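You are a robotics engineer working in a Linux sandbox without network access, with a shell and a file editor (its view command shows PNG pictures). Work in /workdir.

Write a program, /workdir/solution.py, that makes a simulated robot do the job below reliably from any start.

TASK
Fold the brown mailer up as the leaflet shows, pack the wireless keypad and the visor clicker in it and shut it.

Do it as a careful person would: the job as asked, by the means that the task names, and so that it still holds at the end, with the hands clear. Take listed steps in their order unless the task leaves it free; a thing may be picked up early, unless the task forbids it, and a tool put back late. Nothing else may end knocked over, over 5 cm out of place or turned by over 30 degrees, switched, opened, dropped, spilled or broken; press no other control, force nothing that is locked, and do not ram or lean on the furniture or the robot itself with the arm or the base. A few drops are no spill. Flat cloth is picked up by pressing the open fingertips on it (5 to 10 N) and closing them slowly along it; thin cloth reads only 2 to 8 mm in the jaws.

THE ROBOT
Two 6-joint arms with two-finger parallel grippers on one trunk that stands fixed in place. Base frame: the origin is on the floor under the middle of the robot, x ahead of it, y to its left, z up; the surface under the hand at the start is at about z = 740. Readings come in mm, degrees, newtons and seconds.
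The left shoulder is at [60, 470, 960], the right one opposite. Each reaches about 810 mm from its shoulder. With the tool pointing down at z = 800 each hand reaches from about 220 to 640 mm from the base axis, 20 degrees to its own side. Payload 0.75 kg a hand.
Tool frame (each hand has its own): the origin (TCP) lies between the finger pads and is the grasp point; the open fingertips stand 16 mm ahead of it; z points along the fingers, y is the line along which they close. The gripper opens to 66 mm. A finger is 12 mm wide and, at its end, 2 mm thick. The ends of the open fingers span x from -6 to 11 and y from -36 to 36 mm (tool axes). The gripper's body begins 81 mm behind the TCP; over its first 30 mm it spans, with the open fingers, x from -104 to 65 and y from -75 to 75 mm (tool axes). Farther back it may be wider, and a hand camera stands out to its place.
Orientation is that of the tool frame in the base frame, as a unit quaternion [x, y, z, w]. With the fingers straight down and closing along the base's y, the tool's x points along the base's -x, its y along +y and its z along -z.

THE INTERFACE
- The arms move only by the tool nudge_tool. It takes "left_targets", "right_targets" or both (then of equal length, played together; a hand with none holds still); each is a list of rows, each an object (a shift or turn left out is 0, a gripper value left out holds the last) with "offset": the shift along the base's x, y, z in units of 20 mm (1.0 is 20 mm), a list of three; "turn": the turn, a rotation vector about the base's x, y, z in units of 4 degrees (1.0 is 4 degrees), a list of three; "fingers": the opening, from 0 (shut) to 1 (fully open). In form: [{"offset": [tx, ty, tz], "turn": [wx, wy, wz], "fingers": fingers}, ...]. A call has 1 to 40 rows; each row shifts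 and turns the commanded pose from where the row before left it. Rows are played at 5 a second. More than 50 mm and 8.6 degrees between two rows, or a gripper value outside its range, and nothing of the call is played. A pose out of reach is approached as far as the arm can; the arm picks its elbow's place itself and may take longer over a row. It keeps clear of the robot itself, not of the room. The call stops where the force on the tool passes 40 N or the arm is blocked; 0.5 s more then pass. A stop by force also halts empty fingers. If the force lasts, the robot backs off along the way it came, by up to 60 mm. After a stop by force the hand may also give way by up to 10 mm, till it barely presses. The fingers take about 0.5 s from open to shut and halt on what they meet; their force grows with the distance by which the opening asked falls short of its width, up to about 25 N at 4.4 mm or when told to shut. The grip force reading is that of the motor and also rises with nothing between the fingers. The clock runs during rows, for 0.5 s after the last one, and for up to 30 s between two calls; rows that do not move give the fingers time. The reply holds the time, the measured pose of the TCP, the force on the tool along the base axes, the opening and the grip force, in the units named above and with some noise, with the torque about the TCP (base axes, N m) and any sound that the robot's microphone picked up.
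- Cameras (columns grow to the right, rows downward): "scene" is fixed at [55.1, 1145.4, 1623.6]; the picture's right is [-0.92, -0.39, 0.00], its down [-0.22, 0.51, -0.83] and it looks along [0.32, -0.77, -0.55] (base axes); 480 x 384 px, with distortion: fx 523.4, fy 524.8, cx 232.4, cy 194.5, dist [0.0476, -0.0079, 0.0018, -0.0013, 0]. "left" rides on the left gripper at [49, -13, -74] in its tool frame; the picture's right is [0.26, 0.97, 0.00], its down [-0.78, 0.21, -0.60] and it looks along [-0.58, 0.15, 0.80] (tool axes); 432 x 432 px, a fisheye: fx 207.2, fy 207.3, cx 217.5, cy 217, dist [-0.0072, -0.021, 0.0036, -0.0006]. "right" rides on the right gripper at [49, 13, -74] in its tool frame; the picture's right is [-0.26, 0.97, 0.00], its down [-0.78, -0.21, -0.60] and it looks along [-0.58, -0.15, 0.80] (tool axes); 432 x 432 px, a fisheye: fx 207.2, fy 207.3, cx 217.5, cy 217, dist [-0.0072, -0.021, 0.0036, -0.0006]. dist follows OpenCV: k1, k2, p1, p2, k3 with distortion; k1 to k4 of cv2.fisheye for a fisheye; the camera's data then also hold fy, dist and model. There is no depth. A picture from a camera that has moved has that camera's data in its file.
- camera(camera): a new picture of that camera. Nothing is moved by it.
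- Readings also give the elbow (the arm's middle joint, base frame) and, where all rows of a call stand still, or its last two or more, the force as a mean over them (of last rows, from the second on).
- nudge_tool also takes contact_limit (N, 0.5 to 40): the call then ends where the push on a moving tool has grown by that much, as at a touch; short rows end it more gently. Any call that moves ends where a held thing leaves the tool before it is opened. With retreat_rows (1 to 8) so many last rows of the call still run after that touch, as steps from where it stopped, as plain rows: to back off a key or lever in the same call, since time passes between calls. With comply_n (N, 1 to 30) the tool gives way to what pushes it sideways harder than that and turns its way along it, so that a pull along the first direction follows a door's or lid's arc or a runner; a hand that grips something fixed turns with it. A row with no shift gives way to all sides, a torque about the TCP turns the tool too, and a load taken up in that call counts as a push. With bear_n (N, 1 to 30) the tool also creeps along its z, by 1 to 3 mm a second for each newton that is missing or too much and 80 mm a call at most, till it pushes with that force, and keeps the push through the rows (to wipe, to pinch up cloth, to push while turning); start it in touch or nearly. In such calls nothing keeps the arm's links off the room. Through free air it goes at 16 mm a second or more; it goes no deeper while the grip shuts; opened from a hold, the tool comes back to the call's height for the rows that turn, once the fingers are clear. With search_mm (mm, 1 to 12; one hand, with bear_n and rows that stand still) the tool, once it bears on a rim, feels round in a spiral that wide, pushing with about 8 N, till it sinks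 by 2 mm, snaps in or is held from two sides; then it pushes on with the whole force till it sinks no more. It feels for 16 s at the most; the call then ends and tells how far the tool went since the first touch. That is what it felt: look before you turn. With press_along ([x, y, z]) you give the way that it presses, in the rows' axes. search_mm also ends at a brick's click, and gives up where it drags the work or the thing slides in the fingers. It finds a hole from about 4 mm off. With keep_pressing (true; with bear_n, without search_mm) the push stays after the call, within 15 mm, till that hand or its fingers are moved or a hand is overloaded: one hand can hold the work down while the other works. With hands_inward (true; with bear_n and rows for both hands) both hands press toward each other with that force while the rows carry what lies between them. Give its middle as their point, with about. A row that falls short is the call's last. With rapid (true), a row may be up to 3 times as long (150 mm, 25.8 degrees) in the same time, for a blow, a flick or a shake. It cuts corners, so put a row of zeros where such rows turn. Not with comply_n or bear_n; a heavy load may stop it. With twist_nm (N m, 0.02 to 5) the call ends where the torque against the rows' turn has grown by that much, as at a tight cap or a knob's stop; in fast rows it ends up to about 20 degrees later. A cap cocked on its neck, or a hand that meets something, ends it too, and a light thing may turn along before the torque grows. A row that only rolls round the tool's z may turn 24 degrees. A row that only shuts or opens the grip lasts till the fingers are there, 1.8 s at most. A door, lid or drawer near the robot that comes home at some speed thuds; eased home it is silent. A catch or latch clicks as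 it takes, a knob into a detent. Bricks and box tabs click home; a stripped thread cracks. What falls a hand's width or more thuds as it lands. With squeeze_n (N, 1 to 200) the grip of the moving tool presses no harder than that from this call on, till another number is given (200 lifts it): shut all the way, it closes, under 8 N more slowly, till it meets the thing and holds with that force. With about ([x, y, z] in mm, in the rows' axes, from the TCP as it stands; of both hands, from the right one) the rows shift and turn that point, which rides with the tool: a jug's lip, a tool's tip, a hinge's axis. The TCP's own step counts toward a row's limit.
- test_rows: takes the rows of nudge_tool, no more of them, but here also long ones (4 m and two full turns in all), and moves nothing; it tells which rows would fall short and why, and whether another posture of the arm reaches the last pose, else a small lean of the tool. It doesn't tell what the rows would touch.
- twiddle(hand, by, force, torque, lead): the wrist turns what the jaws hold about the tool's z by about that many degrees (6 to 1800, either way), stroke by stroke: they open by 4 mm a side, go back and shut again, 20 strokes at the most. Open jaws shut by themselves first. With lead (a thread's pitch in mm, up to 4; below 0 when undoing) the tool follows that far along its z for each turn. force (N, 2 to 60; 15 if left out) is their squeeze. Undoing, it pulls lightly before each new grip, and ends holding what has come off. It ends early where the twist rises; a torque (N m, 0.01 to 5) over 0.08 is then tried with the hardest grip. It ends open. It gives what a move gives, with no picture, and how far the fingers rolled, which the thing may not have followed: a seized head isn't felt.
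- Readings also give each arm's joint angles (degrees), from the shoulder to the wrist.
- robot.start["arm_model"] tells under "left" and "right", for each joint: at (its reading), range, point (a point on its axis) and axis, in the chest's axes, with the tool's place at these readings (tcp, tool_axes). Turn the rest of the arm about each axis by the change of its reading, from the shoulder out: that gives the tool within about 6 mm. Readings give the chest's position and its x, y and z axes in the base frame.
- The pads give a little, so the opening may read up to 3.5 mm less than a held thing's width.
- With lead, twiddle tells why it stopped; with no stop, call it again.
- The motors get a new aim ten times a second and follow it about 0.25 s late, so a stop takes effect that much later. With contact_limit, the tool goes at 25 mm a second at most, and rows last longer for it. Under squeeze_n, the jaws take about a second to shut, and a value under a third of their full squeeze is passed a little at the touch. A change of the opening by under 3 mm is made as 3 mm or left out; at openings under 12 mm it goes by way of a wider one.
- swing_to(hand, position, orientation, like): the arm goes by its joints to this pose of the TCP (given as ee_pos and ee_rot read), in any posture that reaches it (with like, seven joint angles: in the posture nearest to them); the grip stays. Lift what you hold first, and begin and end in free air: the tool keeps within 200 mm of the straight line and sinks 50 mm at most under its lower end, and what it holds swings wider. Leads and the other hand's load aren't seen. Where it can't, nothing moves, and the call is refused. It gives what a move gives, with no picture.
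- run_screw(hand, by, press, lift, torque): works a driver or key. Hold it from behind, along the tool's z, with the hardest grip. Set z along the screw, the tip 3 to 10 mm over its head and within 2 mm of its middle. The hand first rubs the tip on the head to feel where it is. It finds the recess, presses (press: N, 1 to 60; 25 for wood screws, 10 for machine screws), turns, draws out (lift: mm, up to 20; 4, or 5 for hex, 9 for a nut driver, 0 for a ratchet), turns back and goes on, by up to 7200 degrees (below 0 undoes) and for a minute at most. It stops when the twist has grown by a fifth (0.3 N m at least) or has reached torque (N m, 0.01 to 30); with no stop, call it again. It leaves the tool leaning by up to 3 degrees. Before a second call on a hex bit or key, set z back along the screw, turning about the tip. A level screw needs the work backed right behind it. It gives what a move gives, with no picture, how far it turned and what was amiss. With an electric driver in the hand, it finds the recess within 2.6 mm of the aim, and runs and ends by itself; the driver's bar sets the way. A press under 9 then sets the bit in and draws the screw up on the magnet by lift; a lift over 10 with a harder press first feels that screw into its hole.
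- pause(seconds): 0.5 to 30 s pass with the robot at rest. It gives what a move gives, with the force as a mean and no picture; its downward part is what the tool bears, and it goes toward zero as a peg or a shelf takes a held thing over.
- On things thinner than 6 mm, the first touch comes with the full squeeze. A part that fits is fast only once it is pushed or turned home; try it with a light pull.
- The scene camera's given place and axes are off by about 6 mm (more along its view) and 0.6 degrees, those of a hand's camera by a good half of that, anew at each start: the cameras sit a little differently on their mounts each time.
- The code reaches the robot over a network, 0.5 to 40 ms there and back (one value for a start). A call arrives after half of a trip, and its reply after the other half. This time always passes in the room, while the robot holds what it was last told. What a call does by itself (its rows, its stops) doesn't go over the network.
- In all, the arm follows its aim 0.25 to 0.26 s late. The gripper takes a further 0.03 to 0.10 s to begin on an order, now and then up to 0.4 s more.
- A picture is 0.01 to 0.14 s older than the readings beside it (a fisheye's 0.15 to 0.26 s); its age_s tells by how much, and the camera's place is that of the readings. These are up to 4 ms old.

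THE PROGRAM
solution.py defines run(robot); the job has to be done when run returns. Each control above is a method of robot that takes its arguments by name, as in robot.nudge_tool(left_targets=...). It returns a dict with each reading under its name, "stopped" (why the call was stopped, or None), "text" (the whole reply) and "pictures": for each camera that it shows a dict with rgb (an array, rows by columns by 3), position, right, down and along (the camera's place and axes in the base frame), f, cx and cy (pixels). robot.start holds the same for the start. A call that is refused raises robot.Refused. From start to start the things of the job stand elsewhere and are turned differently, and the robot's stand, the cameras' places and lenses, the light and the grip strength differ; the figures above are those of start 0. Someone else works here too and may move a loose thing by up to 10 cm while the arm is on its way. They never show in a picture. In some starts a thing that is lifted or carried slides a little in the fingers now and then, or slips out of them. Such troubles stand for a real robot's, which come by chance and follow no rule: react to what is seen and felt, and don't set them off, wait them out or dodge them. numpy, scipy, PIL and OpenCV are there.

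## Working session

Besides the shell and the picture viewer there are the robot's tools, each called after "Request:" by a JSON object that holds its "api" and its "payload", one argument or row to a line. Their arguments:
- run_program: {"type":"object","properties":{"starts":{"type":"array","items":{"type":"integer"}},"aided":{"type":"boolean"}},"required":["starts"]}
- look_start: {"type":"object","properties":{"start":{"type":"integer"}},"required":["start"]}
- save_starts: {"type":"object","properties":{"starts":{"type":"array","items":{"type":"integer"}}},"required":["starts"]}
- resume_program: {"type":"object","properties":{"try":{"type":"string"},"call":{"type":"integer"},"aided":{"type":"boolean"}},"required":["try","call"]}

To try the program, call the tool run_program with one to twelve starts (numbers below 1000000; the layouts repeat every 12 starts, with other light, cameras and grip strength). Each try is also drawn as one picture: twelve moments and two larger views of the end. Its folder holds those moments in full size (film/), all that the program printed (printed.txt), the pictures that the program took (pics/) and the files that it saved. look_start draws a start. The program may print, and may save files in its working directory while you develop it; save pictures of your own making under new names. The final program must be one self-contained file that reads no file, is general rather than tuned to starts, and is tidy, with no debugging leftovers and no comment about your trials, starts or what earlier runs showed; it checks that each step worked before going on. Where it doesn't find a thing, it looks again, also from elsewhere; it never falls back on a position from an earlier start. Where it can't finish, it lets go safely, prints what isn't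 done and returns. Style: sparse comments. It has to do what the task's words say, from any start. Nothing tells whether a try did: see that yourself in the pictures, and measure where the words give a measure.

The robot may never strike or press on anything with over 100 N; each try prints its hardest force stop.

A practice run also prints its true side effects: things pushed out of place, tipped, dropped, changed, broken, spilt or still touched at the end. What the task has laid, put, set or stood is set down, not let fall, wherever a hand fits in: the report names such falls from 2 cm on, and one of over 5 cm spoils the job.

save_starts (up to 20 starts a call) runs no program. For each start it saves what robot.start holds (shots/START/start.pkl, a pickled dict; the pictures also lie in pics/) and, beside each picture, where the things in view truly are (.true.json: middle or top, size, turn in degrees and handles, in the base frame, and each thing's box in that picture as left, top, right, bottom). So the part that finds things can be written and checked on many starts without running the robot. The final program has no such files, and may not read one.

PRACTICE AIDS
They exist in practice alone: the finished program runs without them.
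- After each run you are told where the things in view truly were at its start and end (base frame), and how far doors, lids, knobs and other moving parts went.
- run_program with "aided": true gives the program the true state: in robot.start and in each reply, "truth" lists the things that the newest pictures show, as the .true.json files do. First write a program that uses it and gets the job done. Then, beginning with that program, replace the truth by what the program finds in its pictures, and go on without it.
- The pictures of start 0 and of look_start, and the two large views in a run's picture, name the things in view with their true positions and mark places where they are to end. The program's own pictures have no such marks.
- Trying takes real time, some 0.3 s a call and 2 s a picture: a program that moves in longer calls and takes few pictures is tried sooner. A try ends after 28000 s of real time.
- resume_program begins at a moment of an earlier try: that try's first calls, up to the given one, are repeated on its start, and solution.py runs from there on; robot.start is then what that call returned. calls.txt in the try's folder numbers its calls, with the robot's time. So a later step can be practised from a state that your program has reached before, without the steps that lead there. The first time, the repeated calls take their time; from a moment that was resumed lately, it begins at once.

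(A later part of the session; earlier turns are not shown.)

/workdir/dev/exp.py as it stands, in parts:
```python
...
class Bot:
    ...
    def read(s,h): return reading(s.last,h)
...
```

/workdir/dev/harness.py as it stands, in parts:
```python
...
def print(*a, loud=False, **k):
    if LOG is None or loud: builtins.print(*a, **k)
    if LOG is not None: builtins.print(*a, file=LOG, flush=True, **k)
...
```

```bash
cd /workdir; tail -22 runs/103_start165/log.txt | cut -c1-230; echo; awk '$1>=160' runs/103_start165/forces.txt | cut -c1-215; echo; grep -n "ODD\|Trying\|\^ at" runs/103_start159/log.txt | cut -c1-250
```

```text
item keypad [ 497.5 -307.2 -143.1] 0.9
item keypad [ 498.5 -307.3 -142.8] 0.97
  grips at [ 1.7 -0.2 -0.5]
aside keypad (506, -344, 90) (0, 0, 0)
blank [307.5  34.9] -94.2 scene 279 0.97
item clicker [301.4 352.  119.1] 0.98
item keypad [ 507.  -344.3   90. ] 0.91
slide [-70. -10.   3.] [125.   0.   3.] (0, 0)
  slid [array([ 1.1,  0.3, -0.7]), array([-1.4,  0.3, -1. ])]
blank [383.9 -19.1] -91.4 scene 292 0.96
item clicker [301.4 352.1 119.2] 0.98
item keypad [ 507.3 -344.3   89.8] 0.91
[153] make_room: box=386,-20,-92 Rtop=1 | saw  0.78  
MARK 1 call 153 t 255 cpu 41
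[169] back_wall:  | saw  0.74  
  hook z -1.6 in -0.8 up -1.4 6.3
[190] lift: box=385,-21,-93 back=7 lid=-2 | saw back=6 Rbe=-0 0.72  
  [204] ODD stopped in row 4 (right hand): the held thing left the tool; the commanded pose is now the measured one
  [210] ODD stopped in row 3 (right hand): the held thing left the tool; the commanded pose is now the measured one
[218] back_wall: box=381,-22,-95 back=74 front=1 Lfe=1 lid=-1 Rbe=9 Rwing=-1 | saw back=74 Rbe=10 0.67  
MARK 2 call 220 t 352 cpu 43
done, t 352 cpu 43 stops 2 retries 0

160 267 nudge l [339.7 -71.8 761.6] F [-1.1  5.   2.5] 6 w 0.0 | [ 340.3 -254.9  970.4] F [ 2.8  0.1 -1.6] 3 w 66.0 bear>reach>settle>send>play
161 267 nudge l [340.  -71.4 761.9] F [ 1.4 -6.3 -1.3] 7 w 0.0 | [ 340.3 -254.9  970.5] F [ 2.9  1.7 -1.8] 4 w 66.0 bear>reach>settle>send>play
162 268 nudge l [340.2 -72.9 761.3] F [-1.6  5.8  2.9] 7 w 0.0 | [ 340.3 -254.9  970.6] F [ 3.1  0.4 -2.1] 4 w 66.0 touch>follow>run>send>play
163 269 nudge l [339.9 -72.3 758.4] F [-2.6  8.5  3.8] 10 w 0.0 | [ 340.4 -254.9  970.7] F [ 2.8  1.  -1. ] 3 w 66.0 touch>follow>run>send>play
164 270 nudge l [339.8 -72.5 757.3] F [-0.9  4.3  3.4] 6 w 0.0 | [ 340.4 -254.9  970.7] F [ 2.4  1.2 -0.7] 3 w 66.0 touch>follow>run>send>play
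165 270 nudge l [339.8 -73.1 756.8] F [-1.   1.3  2.4] 3 w 0.0 | [ 340.5 -254.8  970.8] F [ 2.5  0.7 -1.3] 3 w 66.0 touch>follow>run>send>play
166 272 nudge l [339.5 -73.6 755.6] F [ 0.  -5.3 21.1] 22 w 0.0 | [ 340.5 -254.8  970.9] F [ 1.9  0.5 -1.1] 2 w 66.0 hold>bear>press>send>play
170 277 nudge r [339.4 -73.5 755.5] F [ 0.2 -3.1 20.9] 21 w 0.0 | [ 469.5 -123.9  808.9] F [-8.  -5.8  0.1] 10 w 66.0 reach>travel>run>send>play
171 278 nudge r [339.4 -73.5 755.5] F [-0.2 -3.3 22.7] 23 w 0.0 | [ 470.4 -123.8  773.6] F [2.  0.7 1.5] 3 w 66.0 move>follow>run>send>play
172 279 nudge r [339.4 -73.5 755.5] F [ 0.8 -3.3 22.2] 22 w 0.0 | [ 469.3 -125.3  771.1] F [-10.1  -5.6   1.7] 12 w 66.0 hook>reach>settle>send>play
173 280 nudge r [339.4 -73.5 755.5] F [ 0.3 -2.9 21.7] 22 w 0.0 | [ 470.8 -123.4  775.3] F [ 3.4  2.6 -4.5] 6 w 66.0 hook>reach>settle>send>play
174 281 nudge r [339.4 -73.5 755.5] F [ 0.5 -2.9 22.5] 23 w 0.0 | [ 471.2 -123.   775.8] F [-3.9 -3.2 -0.2] 5 w 66.0 hook>reach>settle>send>play
175 282 nudge r [339.4 -73.5 755.5] F [ 0.3 -2.6 22.1] 22 w 0.0 | [ 470.4 -123.8  774.1] F [ 5.9  4.3 -0.4] 7 w 66.0 hook>reach>settle>send>play
176 283 nudge r [339.4 -73.5 755.5] F [ 0.1 -2.5 22.3] 22 w 0.0 | [ 468.7 -125.   772.1] F [ 5.8  3.  -0.4] 7 w 66.0 hook>reach>settle>send>play
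177 284 nudge r [339.4 -73.5 755.5] F [-0.6 -4.  22. ] 22 w 0.0 | [ 468.9 -124.8  774. ] F [-2.4 -1.9  0. ] 3 w 66.0 hook>reach>settle>send>play
178 285 nudge r [339.4 -73.5 755.5] F [ 0.5 -2.8 21.8] 22 w 0.0 | [ 469.4 -124.6  768.4] F [-4.9 -4.2  1.9] 7 w 66.0 touch>follow>run>send>play
179 285 nudge r [339.4 -73.5 755.5] F [-0.5 -3.7 23.2] 23 w 0.0 | [ 468.7 -125.1  765.9] F [-9.2 -6.   2. ] 11 w 66.0 touch>follow>run>send>play
180 286 nudge r [339.4 -73.5 755.5] F [ 0.2 -2.7 21.9] 22 w 0.0 | [ 469.2 -124.7  765.7] F [-2.3 -0.7  1.8] 3 w 66.0 touch>follow>run>send>play
181 287 nudge r [339.4 -73.5 755.5] F [ 0.3 -2.3 22.2] 22 w 0.0 | [ 469.  -124.7  764.5] F [-4.5 -3.5  3.7] 7 w 65.9 touch>follow>run>send>play
182 288 nudge r [339.5 -73.4 755.5] F [ 0.6 -2.3 21.8] 22 w 0.0 | [ 469.2 -124.7  764.4] F [-6.  -4.2  6.8] 10 w 65.5 touch>follow>run>send>play
183 288 nudge r [339.5 -73.4 755.5] F [ 0.  -2.9 21. ] 21 w 0.0 | [ 469.3 -124.7  764.4] F [-6.8 -5.7  8.2] 12 w 65.5 touch>follow>run>send>play
184 290 nudge lr [338.8 -73.5 755.7] F [-5.7 -6.6 22.2] 24 w 0.0 | [ 464.9 -126.   763.8] F [26.5  6.1 -0.6] 27 w 66.1 hook>go>run>send>play
185 293 nudge lr [337.5 -73.5 755.7] F [-6.5 -1.5 21.5] 23 w 0.0 | [ 458.  -127.6  804.4] F [20.8  5.3 -0.5] 21 w 66.0 hook>go>run>send>play
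186 296 nudge lr [337.5 -73.5 755.6] F [-1.4 -8.4 21.4] 23 w 0.0 | [ 480.1 -124.9  853.9] F [ 3.5  1.8 -3.9] 6 w 66.0 hook>go>run>send>play
187 301 nudge r [337.5 -73.4 755.6] F [-0.7 -6.3 22.1] 23 w 0.0 | [ 340.5 -254.7  970.4] F [5.9 1.9 0.3] 6 w 66.0 look_from>travel>run>send>play
191 305 nudge r [337.5 -73.3 755.6] F [-0.4 -5.6 21.5] 22 w 0.0 | [ 488.5 -176.2  834.8] F [-5.6 -0.8  2.9] 6 w 66.0 reach>travel>run>send>play
192 307 nudge r [337.5 -73.3 755.6] F [-1.  -4.8 21.8] 22 w 0.0 | [ 489.9 -177.9  793.4] F [-5.6 -1.7  4. ] 7 w 66.0 move>follow>run>send>play
193 308 nudge r [337.5 -73.3 755.6] F [-0.6 -4.9 21.6] 22 w 0.0 | [ 491.  -177.5  793.4] F [-4.8 -1.4  4.3] 7 w 66.0 back_wall>reach>settle>send>play
194 309 nudge r [337.5 -73.3 755.6] F [-1.1 -3.8 21.5] 22 w 0.0 | [ 491.2 -177.4  793.5] F [-5.2 -1.4  3.7] 7 w 66.0 back_wall>reach>settle>send>play
195 310 nudge r [337.5 -73.2 755.6] F [-1.1 -4.4 20.8] 21 w 0.0 | [ 491.3 -177.4  793.6] F [ 1.2  0.2 -2.3] 3 w 66.0 back_wall>reach>settle>send>play
196 310 nudge r [337.5 -73.2 755.6] F [-0.7 -4.6 21.6] 22 w 0.0 | [ 491.3 -177.1  792.5] F [-5.3 -0.5  3.7] 6 w 66.0 touch>follow>run>send>play
197 311 nudge r [337.5 -73.2 755.6] F [-1.7 -4.1 22.4] 23 w 0.0 | [ 491.6 -176.7  790.2] F [-5.4 -1.1  2.8] 6 w 66.0 touch>follow>run>send>play
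198 312 nudge r [337.5 -73.2 755.6] F [-1.1 -4.1 21.1] 22 w 0.0 | [ 492.1 -176.7  788.3] F [-5.6 -1.3  3.1] 7 w 66.0 touch>follow>run>send>play
199 312 nudge r [337.5 -73.2 755.6] F [-1.1 -4.1 22.2] 23 w 0.0 | [ 492.5 -176.8  786.6] F [-5.2 -2.7  2.6] 6 w 66.0 touch>follow>run>send>play
200 313 nudge r [337.5 -73.2 755.6] F [-1.1 -3.5 21.3] 22 w 0.0 | [ 492.4 -176.7  785.4] F [-4.3 -1.4  3.3] 6 w 66.0 touch>follow>run>send>play
201 314 nudge r [337.6 -73.2 755.5] F [ 0.1 -4.6 21.3] 22 w 0.0 | [ 492.6 -176.8  785.2] F [-7.1 -2.6  7.4] 11 w 65.6 touch>follow>run>send>play
202 318 nudge r [337.5 -73.  755.6] F [ 0.3 -7.  21.8] 23 w 0.0 | [ 497.5 -106.   786. ] F [-5.6 -4.7  2.9] 8 w 66.0 back_wall>go>run>send>play
203 322 nudge r [337.1 -72.8 756.2] F [-1.1 -3.4 22.8] 23 w 0.0 | [ 440.  -120.8  806.9] F [-1.3 -4.4  0.8] 5 w 66.0 back_wall>go>run>send>play
204 324 nudge r [336.8 -72.6 756.6] F [-1.2  1.   4.1] 4 w 0.0 | [ 461.5 -120.5  803.8] F [ 0.7 -0.4  0.4] 1 w 9.7 back_wall>go>run>send>play
205 325 nudge l [336.6 -72.8 756. ] F [ 0.3 -2.8 13.8] 14 w 0.0 | [ 461.7 -120.7  803.8] F [ 1.6  0.5 -1.5] 2 w 9.8 go>run>send>play>take_up
206 326 nudge r [334.2 -72.9 756.4] F [-3.7  0.3 15.8] 16 w 0.0 | [ 430.  -122.   795.8] F [14.7  3.  -5.2] 16 w 10.8 back_wall>go>run>send>play
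207 329 nudge r [332.7 -72.7 755.9] F [-2.8 -8.9 13.7] 17 w 0.0 | [ 402.6 -117.1  787.6] F [11.4  2.8  0.6] 12 w 30.9 back_wall>go>run>send>play
208 333 pause  [332.5 -72.7 755.9] F [-2.4 -8.1 15.5] 18 w 0.0 | [ 401.9 -117.3  787.5] F [10.4  2.6  0. ] 11 w 31.0 play>attempt>back_wall>wait>wait
209 338 pause  [332.3 -72.7 755.9] F [-1.7 -5.6 15.8] 17 w 0.0 | [ 401.5 -117.5  787.6] F [ 9.3  2.2 -0.7] 10 w 31.0 play>attempt>back_wall>wait>wait
210 339 nudge r [332.4 -72.9 756.7] F [-0.9  1.1  2.2] 3 w 0.0 | [ 419.2 -118.   795. ] F [ 0.7 -0.6  0.4] 1 w 29.9 back_wall>go>run>send>play
211 341 nudge l [332.6 -73.  756. ] F [-4.9  0.9 16.2] 17 w 0.0 | [ 419.5 -118.1  795.1] F [1.2 0.3 0.4] 1 w 29.9 go>run>send>play>take_up
212 342 nudge r [332.9 -73.2 756. ] F [-5.9  1.8 16.7] 18 w 0.0 | [ 453.5 -200.5  835.8] F [-1.1  0.  -4.3] 4 w 29.8 back_wall>go>run>send>play
213 347 nudge r [333.1 -73.2 756. ] F [-6.6  2.1 16.5] 18 w 0.0 | [ 331.6 -255.5  967.9] F [ 6.2  0.7 -0.3] 6 w 29.8 look_from>travel>run>send>play
214 348 swing  [333.1 -73.2 756. ] F [-6.   1.1 16.8] 18 w 0.0 | [ 332.7 -255.5  969.3] F [-4.1 -1.2 -3.5] 6 w 29.8 see>park>look_from>travel>swing
215 349 nudge r [333.1 -73.1 756. ] F [-5.9  0.2 16.6] 18 w 0.0 | [ 332.9 -255.6  969.5] F [-2.8 -0.9 -0.8] 3 w 65.8 park>look_from>grip>send>play
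219 351 nudge l [333.6 -73.5 757.7] F [ 0.1  1.5 -3.4] 4 w 0.0 | [ 333.2 -255.4  969.8] F [-2.5 -0.4 -1.1] 3 w 65.8 back_wall>let_go>press>send>play
220 352 nudge l [335.3 -77.6 795.2] F [  3.4 -11.1  -3.8] 12 w 0.0 | [ 333.3 -255.3  970.2] F [-1.8 -0.8 -1. ] 2 w 65.8 move>follow>run>send>play

12:  [102] ODD stopped in row 16 (right hand): the force on the tool passed its limit at 40 N (the readings are from after the stop); the commanded pose is now the measured one
13:Trying to bring the mailer within reach: a hand is blocked
14:   ^ at 102 ['make_room', 'slide', 'run', 'send', 'play', 'lose_track']
31:  [225] ODD stopped in row 6 (left hand): the force on the tool passed its limit at 40 N (the readings are from after the stop); the commanded pose is now the measured one
32:Trying to bring the mailer within reach: a hand is blocked
33:   ^ at 225 ['make_room', 'slide', 'run', 'send', 'play', 'lose_track']
```

```bash
cd /workdir && cat > solution.py <<'E'
def run(robot):
    s = robot.start
    print(s['text'][:900])
    for c in ('right', 'left', 'scene'):
        r = robot.camera(camera=c)
        print(c, [(t['name'].replace('brown mailer ', ''), t.get('now'), t['centre'] if t['name'] == 'brown mailer' else '', t.get('yaw') if t['name'] == 'brown mailer' else '', t.get('tilt')) for t in r['truth'] if t['name'] == 'brown mailer' or 'back' in t['name'] or t['name'].endswith('lid')])
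E
grep -n "    def way_out" -A26 src/*.py | cut -d- -f3-; grep -n "    def let_go" -A12 src/*.py | cut -d- -f3-; grep -n "^FORK" -A4 src/*.py; grep -n "^SLIDE_POINTS" -A2 src/*.py; sed -n 108,134p src/d_arms.py
```

```text
src/g_world.py:58:    def way_out(self, hand, q, margin=14.0):
        """Postures that lead from one in a tight place to one with room, by the roomiest of some straight ways."""
        arm, clearance = self.hands[hand], self.clearance(hand)
        T, best, most = arm.pose_at(q), [q], min(clearance(q), 0) - 3
        for up, back, x, y in product((1, 0), (0, 1), (0, -0.35, 0.35), (0, -0.5, -1.1, 0.4)) if clearance(q) < margin else ():
            way, path, gaps = up * UP - back * T[:3, 2] + self.M[:3, :2] @ (x, y), [q], []
            for far in range(8, 130, 8) if way.any() else ():
                path.append(arm.solve(shifted(T, far * unit(way))))
                gaps.append(-np.inf if path[-1] is None else clearance(path[-1]))
                worth = min(np.add(gaps, 3.0 * 0.5 ** np.arange(len(gaps)))) - far / 60
                if worth < most or path[-1] is None:
                    break
                if gaps[-1] > margin + 3:
                    best, most = path, worth
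                    break
        return best

    def route(self, hand, start, q, margin):
        """Postures that lead to one through free air, or None. Two trees of them grow till they meet."""
        arm, clearance = self.hands[hand], self.clearance(hand)

        def apart(a, b):
            return np.abs((b - a) * (9, 9, 7, 3, 4, 2)).sum()

        def free(a, b):
            n = int(apart(a, b) / 14) + 1
            for t in sorted(np.arange(1, n + 1) / n, key=lambda t: (t * 8) % 1):
src/h_touch.py:131:    def let_go(self, hand):
        self.hands.press(hand, 0)
        self.hands.move(hand, shifted(self.hands[hand].target, 25 * UP), 8)

    def park(self, *hands):
        for hand in sorted(hands, key=lambda h: self.hands[h].push.any()):
            if self.hands[hand].push.any():
                self.let_go(hand)
            self.look_from(hand, self.lookout(hand))

    def look_from(self, hand, q):
        arm = self.hands[hand]
        if np.abs(arm.goal - q).max() > 4 or arm.lost:
src/h_touch.py:205:FORK = np.array([(0, 30, 0, 0), (10, 30, 0, 9), (20, 27, 0, 6), (40, 20, 8, 5), (60, 10, 14, 5), (70, 3, 18, 2),
src/h_touch.py-206-                 (85, -6, 21, 0), (105, -8, 22, 4), (112, -8, 23, 10), (132, -13, 28, 38)], float)
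src/h_touch.py-207-
src/h_touch.py-208-
src/h_touch.py-209-def fork_pose(angle, opening=66.0, x=74.0, r=45.0):
src/k_move.py:7:SLIDE_POINTS = (125, 0), (70, -10), (112, 85), (100, 178), (40, 175)
src/k_move.py-8-BARE_SPOT = {"clicker": -11.0, "keypad": 42.0}  # where, along its top, an item has no keys
src/k_move.py-9-
                                          orientation=Rotation.from_matrix(T[:3, :3]).as_quat().tolist()))
        except self.robot.Refused:
            return False
        arm.told, arm.goal, arm.way, arm.lost = T, q, np.zeros(6), False
        return True

    def send(self, told, still=0, openings=(), **options):
        """Plays lists of commanded poses, going on where card slipping off a finger has ended a call."""
        first, count = 0, max(map(len, told.values()))
        for _ in range(8):
            rows, owners, now = {h: [] for h in told}, [], {h: self[h].told for h in told}
            for i in range(first, count):
                to = {h: path[min(i, len(path) - 1)] for h, path in told.items()}
                n = max(rows_between(now[h], to[h]) for h in told)
                for h in told:
                    self[h].opening = float(openings[h][i]) if h in openings else self[h].opening
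                    rows[h] += n * [{"offset": ((to[h] - now[h])[:3, 3] / (20 * n)).tolist(),
                                     "turn": (turn_of(to[h] @ inv(now[h])) / (4 * n)).tolist(),
                                     "fingers": self[h].opening / 66}]
                now, owners = to, owners + n * [i]
            ended = self.play({h: rows[h] + still * [{"fingers": self[h].opening / 66}] for h in told}, options)
            if ended is None:
                for h in told:
                    self[h].told = now[h]
                return self.ease()
            first = owners[min(ended, len(owners) - 1)]
        raise Trouble("the hands keep being stopped")
```

Request:
{"api": "resume_program", "payload": {
  "try": "102_start165",
  "call": 203,
  "aided": true
}}

```text
start 165: the program ran to its end; ended at 323 s after 3 calls; force stops 1, the hardest at 40 N; side effects: wj mailer right dust is still touched; picture: runs/104_start165/film.png
truly, at the start (base frame, mm): brown mailer middle [309.0, 34.0, 741.0], turned -94.0 degrees; wireless keypad middle [499.0, -308.0, 749.0], turned -143.0 degrees; brown mailer inside top [313.0, 33.0, 743.0], turned -94.0 degrees; visor clicker middle [303.0, 350.0, 748.0], turned 119.0 degrees; brown mailer left wall top middle [321.0, 186.0, 741.0], turned to 0.0 degrees (shut 90.0, open 0.0); brown mailer left inner wall middle [324.0, 219.0, 741.0], turned to 0.0 degrees (shut 90.0, open 0.0); brown mailer left back ear middle [403.0, 137.0, 741.0], turned to 0.0 degrees (shut 90.0, open 0.0); brown mailer left outer wall middle [319.0, 152.0, 741.0], turned to -0.0 degrees (shut 90.0, open 0.0); brown mailer left lid wing middle [490.0, 120.0, 741.0], turned to 0.0 degrees (shut 90.0, open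 0.0); brown mailer left front ear middle [233.0, 150.0, 741.0], turned to -0.0 degrees (shut 90.0, open 0.0); brown mailer right outer wall middle [300.0, -85.0, 741.0], turned to -0.0 degrees (shut 90.0, open 0.0); brown mailer right wall top middle [298.0, -119.0, 741.0], turned to 0.0 degrees (shut 90.0, open 0.0); brown mailer right front ear middle [216.0, -69.0, 741.0], turned to -0.0 degrees (shut 90.0, open 0.0); brown mailer back wall middle [396.0, 27.0, 741.0], turned to -0.0 degrees (shut 90.0, open 0.0); brown mailer right inner wall middle [295.0, -152.0, 741.0], turned to 0.0 degrees (shut 90.0, open 0.0); brown mailer right back ear middle [386.0, -82.0, 741.0], turned to 0.0 degrees (shut 90.0, open 0.0)
truly, at the end (base frame, mm): brown mailer middle [373.0, -22.0, 742.0], turned -96.0 degrees; wireless keypad middle [508.0, -349.0, 749.0], turned 90.0 degrees; brown mailer inside top [377.0, -22.0, 743.0], turned -96.0 degrees; visor clicker middle [303.0, 350.0, 748.0], turned 119.0 degrees; brown mailer right back ear middle [410.0, -136.0, 770.0], turned to 6.5 degrees (shut 90.0, open 0.0); brown mailer right lid wing middle [399.0, -124.0, 857.0], turned to -1.1 degrees (shut 90.0, open 0.0); brown mailer right outer wall middle [361.0, -140.0, 742.0], turned to 0.0 degrees (shut 90.0, open 0.0); brown mailer right front ear middle [276.0, -122.0, 742.0], turned to 0.1 degrees (shut 90.0, open 0.0); brown mailer front wall middle [287.0, -13.0, 742.0], turned to 1.0 degrees (shut 90.0, open 0.0); brown mailer right wall top middle [357.0, -174.0, 742.0], turned to 1.0 degrees (shut 90.0, open 0.0); brown mailer back wall middle [424.0, -27.0, 772.0], turned to 100.1 degrees (shut 90.0, open 0.0); brown mailer lid middle [409.0, -25.0, 856.0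], turned to -0.1 degrees (shut 90.0, open 0.0); brown mailer right inner wall middle [354.0, -207.0, 742.0], turned to -0.0 degrees (shut 90.0, open 0.0); brown mailer tuck flap middle [395.0, -24.0, 936.0], turned to -0.0 degrees (shut 90.0, open 0.0); brown mailer left outer wall middle [385.0, 97.0, 742.0], turned to 0.1 degrees (shut 90.0, open 0.0); brown mailer left front ear middle [299.0, 97.0, 742.0], turned to 0.5 degrees (shut 90.0, open 0.0)
truly, parts that move: brown mailer left wall top turns from 90 (shut) to 0 (open) degrees: 0 at the start, 0 to 0 on the way, -0 at the end; brown mailer left inner wall turns from 90 (shut) to 0 (open) degrees: 0 at the start, 0 to 0 on the way, -0 at the end; brown mailer left back ear turns from 90 (shut) to 0 (open) degrees: 0 at the start, 0 to 0 on the way, 0 at the end; brown mailer left outer wall turns from 90 (shut) to 0 (open) degrees: -0 at the start, -0 to 0.3 on the way, 0.1 at the end; brown mailer left lid wing turns from 90 (shut) to 0 (open) degrees: 0 at the start, 0 to 0 on the way, 0 at the end; brown mailer left front ear turns from 90 (shut) to 0 (open) degrees: -0 at the start, -0 to 0.6 on the way, 0.5 at the end; brown mailer right outer wall turns from 90 (shut) to 0 (open) degrees: -0 at the start, -0.3 to 0.4 on the way, 0 at the end; brown mailer right wall top turns from 90 (shut) to 0 (open) degrees: 0 at the start, 0 to 1.5 on the way, 1 at the end
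time: 323.3
left_ee_pos: [340.4, -72.5, 757.8]
left_ee_rot: [0.32, 0.879, 0.106, 0.338]
left_ft_force: [-0.8, 0.9, 1.5]
left_moment: [0.2, -0.09, 0.12]
left_grip_width: 0.0
left_finger_force: 0.2
left_joint angles: [74.6, 61.8, 0.0, 56.5, -48.2, 57.7, 59.9]
left_elbow: [138.1, 188.1, 1048.9]
right_ee_pos: [411.6, -117.8, 796.5]
right_ee_rot: [-0.595, 0.612, 0.27, 0.446]
right_ft_force: [-2.3, -1.7, -0.7]
right_moment: [-0.19, 0.02, -0.09]
right_grip_width: 30.4
right_finger_force: 0.7
right_joint angles: [30.5, 37.8, 0.0, 117.7, 121.5, 47.2, -169.5]
right_elbow: [259.1, -352.9, 1161.1]
right joints allow a turn about the tool's z of: [340.0, 0.0]
chest position: [-0.0, -0.1, 960.0]
chest axes: [[1.0, 0.0, 0.0], [0.0, 1.0, 0.0], [0.0, 0.0, 1.0]]
stops so far: 1, the hardest at 40 N
stopped in row 9 (left hand): the force on the tool passed its limit at 40 N (the readings are from after th
right [('brown mailer', None, [380.0, -23.0, 741.0], -94.0, 0), ('right back ear', 3.1, '', '', None), ('back wall', 114.9, '', '', None), ('lid', 0.1, '', '', None)]
left [('brown mailer', None, [377.0, -23.0, 741.0], -95.0, 0), ('right back ear', 5.0, '', '', None), ('back wall', 108.8, '', '', None), ('lid', 0.0, '', '', None)]
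scene [('brown mailer', None, [374.0, -22.0, 742.0], -95.0, 0), ('right back ear', 6.5, '', '', None), ('back wall', 103.5, '', '', None), ('lid', -0.1, '', '', None)]
```

```bash
cd /workdir && python3 - <<'E'
import glob,re
for f in sorted(glob.glob('runs/0[89]*/forces.txt')+glob.glob('runs/10*/forces.txt')):
    L=open(f).read().split('\n')
    for i,l in enumerate(L):
        if 'back_wall>wait>wait' in l:
            out=[]
            for m in L[i-7:i+1]:
                g=re.search(r'^\d+ \d+ (\w+) ?(\w*) .*?F \[(.*?)\] (\d+) w .*?F \[(.*?)\] (\d+) w ([\d.]+)',m)
                out.append(g[2]+g[4]+('T' if 'take_up' in m else ''))
            print(f[5:17],' '.join(out), '| F', g[3], '| R', g[6])
            break
E
grep -n "    def hold(" -A14 src/*.py | cut -d- -f3-; grep -n "    def bear" -A14 src/*.py | cut -d- -f3-; grep -n "    def press" -A24 src/*.py | cut -d- -f3-; grep -c "passed its limit" runs/0[89]*/log.txt | grep -v ":0"; grep -h -A2 "passed its limit" runs/0[6789]*/log.txt | grep "\^ at" | sed 's/at [0-9]*//' | sort | uniq -c
```

```text
080_start120 r19 r17 r17 r20 r18 r22 r18 20 | F -3.4 -0.4 19.4 | R 10
080_start121 r22 r21 r22 r23 r21 r23 r22 24 | F -2.3 -1.2 23.4 | R 11
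080_start122 r22 r23 r22 r24 r21 r23 r25 24 | F -2.2 -3.2 23.6 | R 11
080_start123 r24 r24 r23 r24 r23 r23 r25 25 | F -3.5  1.8 24.9 | R 8
080_start124 r23 r24 r23 r4 l16T r18 r15 18 | F -2.9 -2.8 17.5 | R 9
080_start125 r20 r20 r19 r3 l15T r20 r15 17 | F -5.1  4.  15.9 | R 11
080_start126 r23 r22 r23 r23 r23 r22 r22 22 | F -2.  -0.6 22.4 | R 7
080_start127 r22 r22 r22 r23 r22 r23 r24 22 | F -2.7  1.  22.3 | R 9
080_start128 r23 r23 r22 r23 r23 r23 r24 23 | F -2.1  0.1 23.1 | R 9
080_start129 r24 r24 r24 r24 r24 r24 r26 26 | F -4.6  5.  25.3 | R 9
080_start130 r21 r21 r21 r22 r22 r22 r22 23 | F -2.7 -1.3 22.3 | R 11
080_start131 r20 r20 r19 r22 r20 r23 r22 22 | F -3.5 -0.6 21.5 | R 14
082_start133 r23 r24 r23 r24 r21 r24 r24 25 | F -4.   0.4 24.2 | R 11
082_start134 r20 r20 r21 r21 r20 r22 r22 22 | F -2.9 -0.2 22.2 | R 10
082_start135 r23 r23 r23 r24 r23 r24 r25 25 | F -3.1  1.6 24.8 | R 5
082_start136 r24 r22 r22 r23 r24 r24 r25 23 | F -2.5 -4.  22.7 | R 11
082_start137 r22 r23 r22 r5 l18T r19 r22 17 | F -5.7  4.3 15.8 | R 10
082_start138 r23 r22 r21 r23 r20 r22 r24 23 | F -2.5 -0.1 22.4 | R 9
082_start139 r23 r23 r24 r23 r22 r25 r24 24 | F -2.2 -2.  24.3 | R 10
082_start140 r20 r21 r20 r22 r21 r23 r21 24 | F -4.8  2.6 22.9 | R 9
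082_start141 r23 r22 r23 r24 r20 r23 r26 23 | F -3.3 -0.1 22.4 | R 5
082_start142 r23 r23 r23 r23 r23 r23 r24 23 | F -3.3  0.6 22.5 | R 7
082_start143 r23 r23 r22 r23 r21 r23 r23 24 | F -4.2  3.2 23.3 | R 12
088_start132 r23 r22 r23 r23 r23 r24 r26 24 | F -3.2 -0.3 23.4 | R 10
088_start210 r21 r25 r22 r7 l18T r20 r17 17 | F -3.8 -1.9 16.2 | R 11
088_start218 r23 r22 r22 r22 r21 r22 r23 23 | F -2.   0.6 23.1 | R 9
088_start223 r22 r22 r22 r22 r21 r22 r23 24 | F -2.5 -1.5 23.6 | R 11
088_start225 r23 r21 r21 r22 r21 r23 r24 25 | F -3.  -1.4 24.5 | R 9
088_start226 r23 r23 r22 r24 r22 r24 r23 24 | F -3.1  1.4 23.6 | R 10
088_start233 r22 r22 r21 r23 r21 r24 r24 24 | F -3.5  1.  23.6 | R 11
088_start247 r23 r23 r22 r24 r22 r25 r25 25 | F -3.4  1.4 24.3 | R 11
088_start266 r22 r22 r23 r23 r22 r24 r24 24 | F -3.3 -1.7 24.2 | R 11
088_start285 r24 r23 r22 r23 r21 r23 r23 23 | F -2.7 -1.1 23.1 | R 9
088_start299 r22 r22 r22 r24 r21 r23 r23 24 | F -1.6  1.5 24.1 | R 9
089_start143 r19 r18 r19 r20 r20 r20 r20 20 | F -2.6  0.6 19.8 | R 10
089_start210 r21 r22 r21 r7 l16T r15 r13 15 | F -2.5 -1.9 14.4 | R 11
089_start218 r21 r21 r18 r5 l18T r14 r13 17 | F -6.   4.  14.9 | R 8
089_start220 r21 r23 r21 r3 l18T r17 r16 17 | F -2.  -5.1 15.8 | R 13
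089_start221 r25 r24 r23 r25 r23 r25 r26 25 | F -1.2 -6.3 24.1 | R 11
089_start223 r23 r23 r24 r23 r23 r23 r19 24 | F -2.1 -0.8 23.9 | R 8
089_start236 r23 r23 r22 r24 r20 r23 r24 24 | F -3.2  1.2 23.4 | R 11
089_start247 r22 r22 r21 r22 r22 r23 r24 24 | F -4.3  2.  23.3 | R 10
089_start252 r24 r23 r24 r10 l13T r16 r15 16 | F -3.4 -5.4 14.3 | R 11
089_start278 r23 r22 r22 r23 r21 r23 r25 24 | F -2.4 -0.9 23.5 | R 8
089_start287 r21 r22 r21 r22 r21 r22 r22 22 | F -2.9 -0.3 21.7 | R 10
089_start298 r24 r23 r22 r23 r24 r23 r25 24 | F -3.  -1.8 23.9 | R 12
090_start118 r23 r24 r24 r9 l18T r18 r17 18 | F -5.1  4.7 16.2 | R 9
090_start119 r23 r22 r20 r23 r21 r23 r22 22 | F -2.2  1.4 22.3 | R 10
090_start134 r23 r22 r21 r9 l16T r19 r17 17 | F  0.  -8.2 15.3 | R 9
090_start202 r21 r21 r22 r23 r21 r22 r22 22 | F -2.6 -0.1 21.9 | R 8
090_start212 r25 r23 r26 r4 l17T r18 r17 18 | F -2.9  0.8 17.3 | R 13
090_start213 r24 r23 r23 r24 r23 r23 r23 23 | F -3.1  0.1 22.9 | R 10
090_start243 r23 r24 r22 r24 r22 r24 r24 24 | F -2.2  0.5 23.7 | R 7
090_start265 r25 r24 r24 r25 r23 r24 r25 26 | F -4.   2.1 25.2 | R 12
090_start270 r25 r26 r25 r4 l17T r19 r17 18 | F -3.2 -2.3 17.4 | R 10
090_start276 r23 r23 r23 r23 r23 r24 r24 24 | F -2.7  0.4 23.8 | R 11
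090_start282 r22 r23 r23 r24 r21 r24 r24 24 | F -2.8 -0.1 24.2 | R 10
090_start298 r23 r22 r22 r23 r22 r24 r28 25 | F -2.9 -1.6 24.5 | R 6
095_start147 r24 r25 r24 r24 r24 r23 r25 24 | F -3.2  0.9 24.2 | R 9
095_start303 r25 r25 r24 r25 r25 r25 r25 26 | F -2.6  2.4 25.4 | R 11
103_start159 r23 r23 r23 r23 r23 r24 r25 24 | F -3.2  0.8 23.7 | R 11
103_start165 r22 r23 r23 r4 l14T r16 r17 18 | F -2.4 -8.1 15.5 | R 11
src/h_touch.py:123:    def hold(self, x, y, tilt, toward, roll, newtons=19, shifts=((0, 0),), later=()):
        """Holds the mailer down by its floor, clear of where its flaps are now and will be later."""
        def plan(shift, *stance):
            return [(tip_against(np.array([x + shift[0], y + shift[1], CARD]), -UP, lean(*stance)), angles) for angles in ({}, *later)]

        options = stances(shifts, (tilt, tilt + 5, tilt - 5), (toward, toward - 10, toward + 10), (roll, roll - 15, roll + 15))
        self.bear(self.holder, plan(*self.choose(self.holder, options, plan, 0.0, ["floor"]))[0][0], newtons)

    def let_go(self, hand):
        self.hands.press(hand, 0)
        self.hands.move(hand, shifted(self.hands[hand].target, 25 * UP), 8)

    def park(self, *hands):
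        for hand in sorted(hands, key=lambda h: self.hands[h].push.any()):
            if self.hands[hand].push.any():
src/h_touch.py:116:    def bear(self, hand, T, newtons, back=(0, 0, 30)):
        """Sets the shut fingers on something and presses down."""
        self.reach(hand, shifted(T, 5 * UP), back)
        if not self.hands.touch(hand):
            raise Trouble(f"the {hand} hand does not feel what it is to press")
        self.hands.press(hand, newtons, True)

    def hold(self, x, y, tilt, toward, roll, newtons=19, shifts=((0, 0),), later=()):
        """Holds the mailer down by its floor, clear of where its flaps are now and will be later."""
        def plan(shift, *stance):
            return [(tip_against(np.array([x + shift[0], y + shift[1], CARD]), -UP, lean(*stance)), angles) for angles in ({}, *later)]

        options = stances(shifts, (tilt, tilt + 5, tilt - 5), (toward, toward - 10, toward + 10), (roll, roll - 15, roll + 15))
        self.bear(self.holder, plan(*self.choose(self.holder, options, plan, 0.0, ["floor"]))[0][0], newtons)

src/d_arms.py:258:    def press(self, hand, newtons, holding=False):
        """Bears down where the hand is now."""
        arm = self[hand]
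        arm.goal, arm.way, arm.push, arm.holding = arm.q, np.array([0, np.sign(newtons), 0, 0, 0, 0]), -newtons * UP, holding
        self.send({hand: [between(arm.told, arm.lead(arm.goal, arm.way), t) for t in (0.5, 1)]}, 1)

    def grip(self, hand, opening, **options):
        self[hand].opening = opening
        self.send({hand: [self[hand].told]}, 3, **options)
        return self[hand].width

    def look(self, camera):
        picture = self.robot.camera(camera=camera)["pictures"][camera]
        if camera not in self.gains:
            self.gains[camera] = white_balance(picture)
        view = View(picture, self.gains[camera])
        view.camera = camera
        if camera in HANDS:
            arm = self[camera]
            view.read, view.angles = arm.read, arm.angles
            view.T = self.camera_pose(view, arm.error)
        return view

    def camera_pose(self, view, error):
        tool = self[view.camera].corrected(view.read, view.angles, error)
runs/080_start123/log.txt:1
runs/082_start135/log.txt:1
runs/082_start136/log.txt:1
runs/088_start225/log.txt:1
runs/089_start252/log.txt:1
runs/089_start287/log.txt:1
runs/090_start134/log.txt:1
runs/090_start212/log.txt:2
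runs/090_start243/log.txt:1
runs/090_start276/log.txt:1
runs/090_start298/log.txt:1
runs/095_start147/log.txt:1
runs/095_start303/log.txt:1
      6    ^  ['back_wall', 'go', 'run', 'send', 'play', 'lose_track']
      2    ^  ['back_wall', 'lift', 'hook', 'go', 'run', 'send', 'play', 'lose_track']
      2    ^  ['front_wall', 'go', 'run', 'send', 'play', 'lose_track']
      1    ^  ['make_room', 'clear', 'set_aside', 'pick', 'sink', 'move', 'follow', 'run', 'send', 'play', 'lose_track']
     12    ^  ['make_room', 'slide', 'run', 'send', 'play', 'lose_track']
      4    ^  ['shut', 'close', 'trace', 'go', 'run', 'send', 'play', 'lose_track']
      1    ^  ['shut', 'close', 'wait', 'wait', 'lose_track']
      4    ^  ['side_wall', 'curl_side', 'go', 'run', 'send', 'play', 'lose_track']
      1    ^  ['side_wall', 'seat_side', 'go', 'run', 'send', 'play', 'lose_track']
```

```bash
cd /workdir && for f in $(grep -l "'back_wall', 'go', 'run'" runs/*/log.txt); do echo "== $f"; grep -B3 -A7 "'back_wall', 'go', 'run'" $f | cut -c1-200 | grep -v "^item"; done | head -90
```

```text
== runs/066_start79/log.txt
[243] lift: box=388,-27,-92 back=7 lid=-2 Rwing=-1 | saw back=7 Rbe=-2 0.67  
  [259] ODD stopped in row 9 (left hand): the force on the tool passed its limit at 40 N (the readings are from after the stop); the commanded pose is now the measured one
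Trying to raise the back wall: a hand is blocked
   ^ at 259 ['back_wall', 'go', 'run', 'send', 'play', 'lose_track']
[262] failed: box=370,-23,-98 back=88 front=1 lid=0 Rbe=6 Rwing=0 | r tip [72.2 20.8 38.2] aim [72.2 20.8 38.2] F [ 0.5 -1.9  0.5] w 30.0
[271] recover: box=349,-39,-111 back=66 Rwing=1 | saw back=66 Rbe=4 0.68  
Trying to raise the back wall: the right hand finds no free way
   ^ at 274 ['recover', 'park', 'look_from', 'travel']
[277] failed: box=348,-39,-112 back=65 | r tip [79.8 86.6 60.1] aim [79.  86.9 61.6] F [-2.   1.4 -4. ] w 29.6
[283] recover: box=348,-44,-115 back=59 Ltop=0 lid=1 Rwing=2 | saw back=60 Rbe=3 0.74  
[293] recover: box=347,-44,-115 | saw back=57 Rbe=5 0.79  
== runs/074_start100/log.txt
[293] back_wall:  | saw  0.65  
  [309] ODD stopped in row 9 (left hand): the force on the tool passed its limit at 40 N (the readings are from after the stop); the commanded pose is now the measured one
Trying to raise the back wall: a hand is blocked
   ^ at 309 ['back_wall', 'go', 'run', 'send', 'play', 'lose_track']
[312] failed: box=368,-23,-98 back=95 lid=0 Rwing=-2 Rtop=1 tuck=-1 | r tip [72.6 18.9 40. ] aim [72.6 18.9 40. ] F [ 1.7 -1.   1.3] w 30.4
[321] recover: box=334,-11,-113 back=67 lid=2 Rwing=-1 | saw back=65 Rbe=11 0.73  
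[334] recover: box=327,-11,-118 back=66 Ltop=0 lid=1 | saw back=52 Rbe=9 0.77  
slide [-125.    0.    3.] [ 70. -10.   3.] (0, 0)
  slid [array([-2.2, -1. ,  1.1]), array([ 0.5, -0.3, -0.2])]
[372] move_to: box=370,-17,-101 back=50 Ltop=1 lid=0 | saw  0.83  
slide [-125.    0.    3.] [125.   0.   3.] (0, 0)
== runs/074_start99/log.txt
[364] back_wall: box=369,11,-91 | saw  0.75  
  [375] ODD stopped in row 9 (left hand): the force on the tool passed its limit at 40 N (the readings are from after the stop); the commanded pose is now the measured one
Trying to raise the back wall: a hand is blocked
   ^ at 375 ['back_wall', 'go', 'run', 'send', 'play', 'lose_track']
[378] failed: box=368,10,-92 back=115 Rbe=3 | r tip [74.3 22.6 42.4] aim [74.3 22.6 42.4] F [ 2.4 -1.8  2.5] w 30.0
[387] recover: box=342,14,-108 back=76 lid=0 Rbe=6 Rwing=1 | saw back=76 Rbe=5 0.64  
[399] recover: box=340,14,-109 back=75 | saw back=68 Rbe=8 0.81  
slide [-70. -10.   3.] [125.   0.   3.] (0, 0)
  slid [array([ 4.3,  1.3, -0.4]), array([-0.8, -0.3, -0.6])]
[433] move_to: box=370,14,-93 back=65 | saw  0.74  
[445] back_wall: box=371,13,-93 | saw  0.76  
== runs/089_start252/log.txt
[258] lift: box=385,-24,-92 back=6 lid=-2 Rwing=-1 | saw back=6 Rbe=-1 0.63  
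  [272] ODD stopped in row 7 (left hand): the force on the tool passed its limit at 40 N (the readings are from after the stop); the commanded pose is now the measured one
Trying to raise the back wall: a hand is blocked
   ^ at 272 ['back_wall', 'go', 'run', 'send', 'play', 'lose_track']
[275] failed: box=370,-22,-96 back=93 front=1 lid=0 Rbe=6 | r tip [72.6 21.4 43.9] aim [72.6 21.4 43.9] F [ 2.5 -3.   5.1] w 30.4
[284] recover: box=343,-18,-111 back=62 Rwing=1 | saw back=65 Rbe=7 0.67  
[296] recover: box=342,-18,-111 Ltop=0 | saw back=57 Rbe=6 0.76  
slide [-125.    0.    3.] [ 70. -10.   3.] (0, 0)
  slid [array([-4.1, -0.4, -0.1]), array([ 1.8, -2. , -0. ])]
[333] move_to: box=377,-19,-95 back=51 Ltop=1 | saw  0.75  
slide [-125.    0.    3.] [125.   0.   3.] (0, 0)
== runs/090_start134/log.txt
[221] lift: back=8 lid=-2 Rwing=-1 | saw back=7 Rbe=-2 0.61  
  [233] ODD stopped in row 8 (left hand): the force on the tool passed its limit at 40 N (the readings are from after the stop); the commanded pose is now the measured one
Trying to raise the back wall: a hand is blocked
   ^ at 233 ['back_wall', 'go', 'run', 'send', 'play', 'lose_track']
[236] failed: box=384,-28,-99 back=88 front=1 lid=0 Rbe=6 | r tip [73.4 21.7 41.1] aim [73.4 21.7 41.1] F [ 1.8 -2.7  1.4] w 30.2
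[245] recover: box=366,-17,-110 back=64 Rwing=2 | saw back=65 Rbe=7 0.68  
[257] recover: box=365,-17,-111 back=63 | saw back=57 Rbe=6 0.78  
slide [-125.    0.    3.] [ 70. -10.   3.] (0, 0)
  slid [array([-1.8, -1.2,  1.7]), array([ 0.5, -0.7, -0.4])]
[290] move_to: box=392,-26,-95 back=51 Rwing=1 | saw  0.74  
slide [-125.    0.    3.] [125.   0.   3.] (0, 0)
== runs/090_start212/log.txt
[252] lift: box=388,-9,-95 back=8 front=1 Rbe=4 Rwing=-1 Rtop=0 | saw back=8 Rbe=3 0.56  
  [269] ODD stopped in row 9 (left hand): the force on the tool passed its limit at 40 N (the readings are from after the stop); the commanded pose is now the measured one
Trying to raise the back wall: a hand is blocked
   ^ at 269 ['back_wall', 'go', 'run', 'send', 'play', 'lose_track']
[272] failed: box=387,-9,-95 back=120 lid=0 Rbe=2 Rtop=1 | r tip [72.2 20.1 42. ] aim [72.2 20.1 42. ] F [-0.4 -2.1  2. ] w 29.9
[281] recover: box=383,-6,-101 back=58 Rbe=10 | saw back=60 Rbe=10 0.54 OFF Louter=7/-0 
[293] recover:  | saw back=59 Rbe=9 0.76  
slide [-125.    0.    3.] [125.   0.   3.] (0, 0)
  slid [array([-1.9,  1.2, -0.3]), array([-0.2,  0.4, -0.4])]
[327] move_to: box=389,-11,-93 back=56 | saw  0.68  
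[345] back_wall: box=390,-12,-93 | saw  0.66  
```

```bash
cd /workdir && sed -n 1,60p dev/dry.py | cut -c1-220; grep -n "^def arm_parts" -A26 src/*.py | cut -d- -f3-; grep -n "^def gap_between" -A8 src/*.py | cut -d- -f3-;  grep -n "    def choose" -A32 src/*.py | cut -d- -f3-; grep -n "^def lean" -A8 src/*.py | cut -d- -f3-; ls runs/090_start212/m runs/090_start212/pics | head -40 | tr '\n' ' '
```

```text
# dry run with perfect kinematics: python3 dev/dry.py RUN START [first last] [-r]
import sys;sys.path.insert(0,'/workdir/dev')
exec(open('/workdir/dev/lib.py').read());exec(open('/workdir/dev/harness.py').read())
import glob
class Bot:
    Refused=type('Refused',(Exception,),{})
    def __init__(s,C): s.T={h:forward(h,PARK) for h in HANDS};s.w={h:66. for h in HANDS};s.t=0;s.n=0;s.pics=0;s.thick=0;s.start=s.reply()
    def reply(s):
        r={'time':s.t,'text':'','stopped':None};s.n+=1
        for h in HANDS:
            q=postures(h,s.T[h])
            if not q: builtins.print('   !! commanded out of reach',h,s.T[h][:3,3]);q=[s.q[h]]
            s.__dict__.setdefault('q',{})[h]=q[0]
            r.update({h+'_ee_pos':s.T[h][:3,3],h+'_ee_rot':Rotation.from_matrix(s.T[h][:3,:3]).as_quat(),h+'_joint angles':np.insert(q[0],2,0),h+'_grip_width':max(s.w[h],s.thick),h+'_ft_force':[0,0,0]})
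        return r
    def nudge_tool(s,**k):
        for h in HANDS:
            for row in k.get(h+'_targets',[]):
                assert norm(row.get('offset',0))*20<=50 and norm(row.get('turn',0))*4<=8.6 and 0<=row.get('fingers',0)<=1,row
                s.T[h]=pose(s.T[h][:3,3]+20*np.array(row.get('offset',(0,0,0))),turn(4*np.array(row.get('turn',(0,0,0))))@s.T[h][:3,:3]);s.w[h]=66*row.get('fingers',s.w[h]/66)
        s.t+=.5+.2*max(len(k.get(h+'_targets',[])) for h in HANDS);return s.reply()
    def swing_to(s,hand,position,orientation,like): s.T[hand]=pose(position,Rotation.from_quat(orientation).as_matrix());return s.reply()
    def pause(s,seconds): s.t+=seconds;return s.reply()
Arm.lead=lambda s,q,way: forward(s.hand,q)
Hands.touch=lambda s,*a,**k: True
_grip=Hands.grip
def grip(s,hand,o,**k):
    c=sys._getframe(1).f_code.co_name;loc=sys._getframe(1).f_locals;w=_grip(s,hand,o,**k)
    if o==0 and c in('pick','carry'): s[hand].width=w=ITEMS[loc['name']][0][0]-1.5
    if o==0 and c=='move_to': w=9
    if c=='seat_side': s.clicks+=2
    return w
Hands.grip=grip
_move=Hands.move
def move(s,hand,*a,**k):
    w=s[hand].width;_move(s,hand,*a,**k)
    if sys._getframe(1).f_code.co_name=='pick': s[hand].width=w
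Hands.move=move
def look(s,c): s.robot.pics+=1;return None
Hands.look=look
weigh=lambda *a: None
fit_mailer=lambda views,priors,spread: (priors[0],.8)
def find_item(name,views,around=None,radius=150,raised=0.):
    if raised:
        x,y=W.fake.setdefault(name,[(PACKING[name][0],8),(PACKING[name][0],-25)] if name=='clicker' else [(6,20),(6,27)]).pop(0) if W.fake.get(name,1) else (6,27)
        return np.r_[at(W.M,(x,y,0))[:2],0]
    T=W.obstacles[name][1];return np.r_[T[:2,3],heading(T[:,0])]
class Dry(Job):
    fake={}
    def snap(s,*a): pass
    def failed(s,e): print('   ^',[f.name for f in traceback.extract_tb(e.__traceback__)][1:])
    def see_blank(s): s.hands.robot.pics+=4
    def hook(s,crease,way,*a):
        super().hook(crease,way,*a);s.angles[s.named({(0,1):'back',(0,-1):'front',(1,0):'right outer'}[tuple(way[:2])])]={1:8,-1:25,0:20}[way[1]]
_run=Hands.run
NEAR={}
def run_(s,paths,*a,**k):
    for h,path in paths.items():
        for q in path[::2]+path[-1:]:
            P=surface(arm_parts(s[h],q));g=LEAFLET.gap(W.obstacles['leaflet'][1],P)
src/f_shape.py:39:def arm_parts(arm, q, opening=None):
    T, joints, axes = chain(arm.hand, q + arm.error[:6])
    forearm = pose(joints[4] + arm.error[6:9], aim(joints[2] - joints[4], axes[4]))
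    T = shifted(T, arm.error[6:9])
    return (hand_parts(T, arm.opening if opening is None else opening) + [(FOREARM, forearm)]
            + [(solid, T @ grip) for solid, grip in arm.load])


def surface(solids):
    return np.vstack([at(T, solid.points) for solid, T in solids])


def gap_to(solids, points):
    return min(solid.gap(T, points) for solid, T in solids)


def gap_between(A, B):
    return min(gap_to(A, surface(B)), gap_to(B, surface(A)))


def card_samples(step=8.0):
    rows = {}
    for k, (name, (_, _, _, outline)) in enumerate(PANELS.items()):
        low, high = outline.min(0), outline.max(0)
        grid = np.stack(np.meshgrid(*[np.arange(a + 3, b, step) for a, b in zip(low, high)]), -1).reshape(-1, 2)
        xy = np.vstack([grid[depth_in(outline, grid) > 2], outline, RIM_POINT[RIM_PANEL == k, :2]])
        rows[name] = np.c_[xy, np.full(len(xy), CARD / 2)]
src/f_shape.py:55:def gap_between(A, B):
    return min(gap_to(A, surface(B)), gap_to(B, surface(A)))


def card_samples(step=8.0):
    rows = {}
    for k, (name, (_, _, _, outline)) in enumerate(PANELS.items()):
        low, high = outline.min(0), outline.max(0)
        grid = np.stack(np.meshgrid(*[np.arange(a + 3, b, step) for a, b in zip(low, high)]), -1).reshape(-1, 2)
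src/h_touch.py:60:    def choose(self, hand, options, plan, opening=0.0, touch=(), enough=3.0):
        """The first option whose plan leaves enough room, or else the roomiest."""
        room, best, most = self.room(hand), None, -7.0
        for option in options:
            gap = self.rate(hand, plan(*option), opening, touch, room)
            if gap > most:
                best, most = option, gap
            if gap >= enough:
                break
        if best is None:
            raise Trouble(f"the {hand} hand has no room")
        if best != options[0] or most < enough: print('  choose', hand, best, round(most, 1))  # DEV
        return best

    def reach(self, hand, T, back, opening=0.0):
        """Brings a hand exactly to a pose, from a little way back."""
        H = self.hands
        if H[hand].opening != opening:
            if H.grip(hand, opening) > opening + 1.7 and not opening:
                raise Trouble(f"the {hand} hand has caught something")
        self.travel(hand, H.joint_path(hand, [self.placed(shifted(T, back))])[0])
        H.move(hand, self.placed(T), 8)
        H.settle(hand)

    def go(self, hand, poses, step=8.0, forces=None, openings=None, brace=0.0):
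        """Moves through poses, with a force exerted and an opening at each. The other hand may brace against it."""
        H, path, extras = self.hands, [], [np.r_[self.hands[hand].push, self.hands[hand].opening]]
        for i, T in enumerate(poses):
            line = H.line(hand, self.placed(T), step, path[-1] if path else None)
            path += line
            extra = np.r_[self.frame[:3, :3] @ (np.zeros(3) if forces is None else forces[i]),
                          H[hand].opening if openings is None else openings[i]]
            extras += list(np.linspace(extras[-1], extra, len(line) + 1)[1:])
src/f_shape.py:76:def lean(tilt, toward, roll=0):
    """The tool, tilted to point toward a heading. Unrolled, its camera is below and its fingers close across."""
    return rot(2, toward) @ rot(1, -tilt) @ DOWN @ rot(2, roll)


def stances(*columns):
    """All combinations of the values, those that stay nearest to each column's first one coming first."""
    return [values for _, values in sorted((sum(i for i, _ in row), tuple(v for _, v in row))
                                           for row in product(*map(enumerate, columns)))]
runs/090_start212/m: 1014.pkl 1036.pkl 1058.pkl 1071.pkl 1085.pkl 1086.pkl 1107.pkl 1120.pkl 1121.pkl 1135.pkl 1144.pkl 1155.pkl 1178.pkl 1188.pkl 1198.pkl 1206.pkl 1217.pkl 1224.pkl 1264.pkl 1274.pkl 1281.pkl 1287.pkl 1304.pkl 138.pkl 200.pkl 214.pkl 234.pkl 252.pkl 272.pkl 281.pkl 293.pkl 327.pkl 345.pkl 368.pkl 370.pkl 388.pkl 407.pkl 422.pkl 443.pkl 
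```

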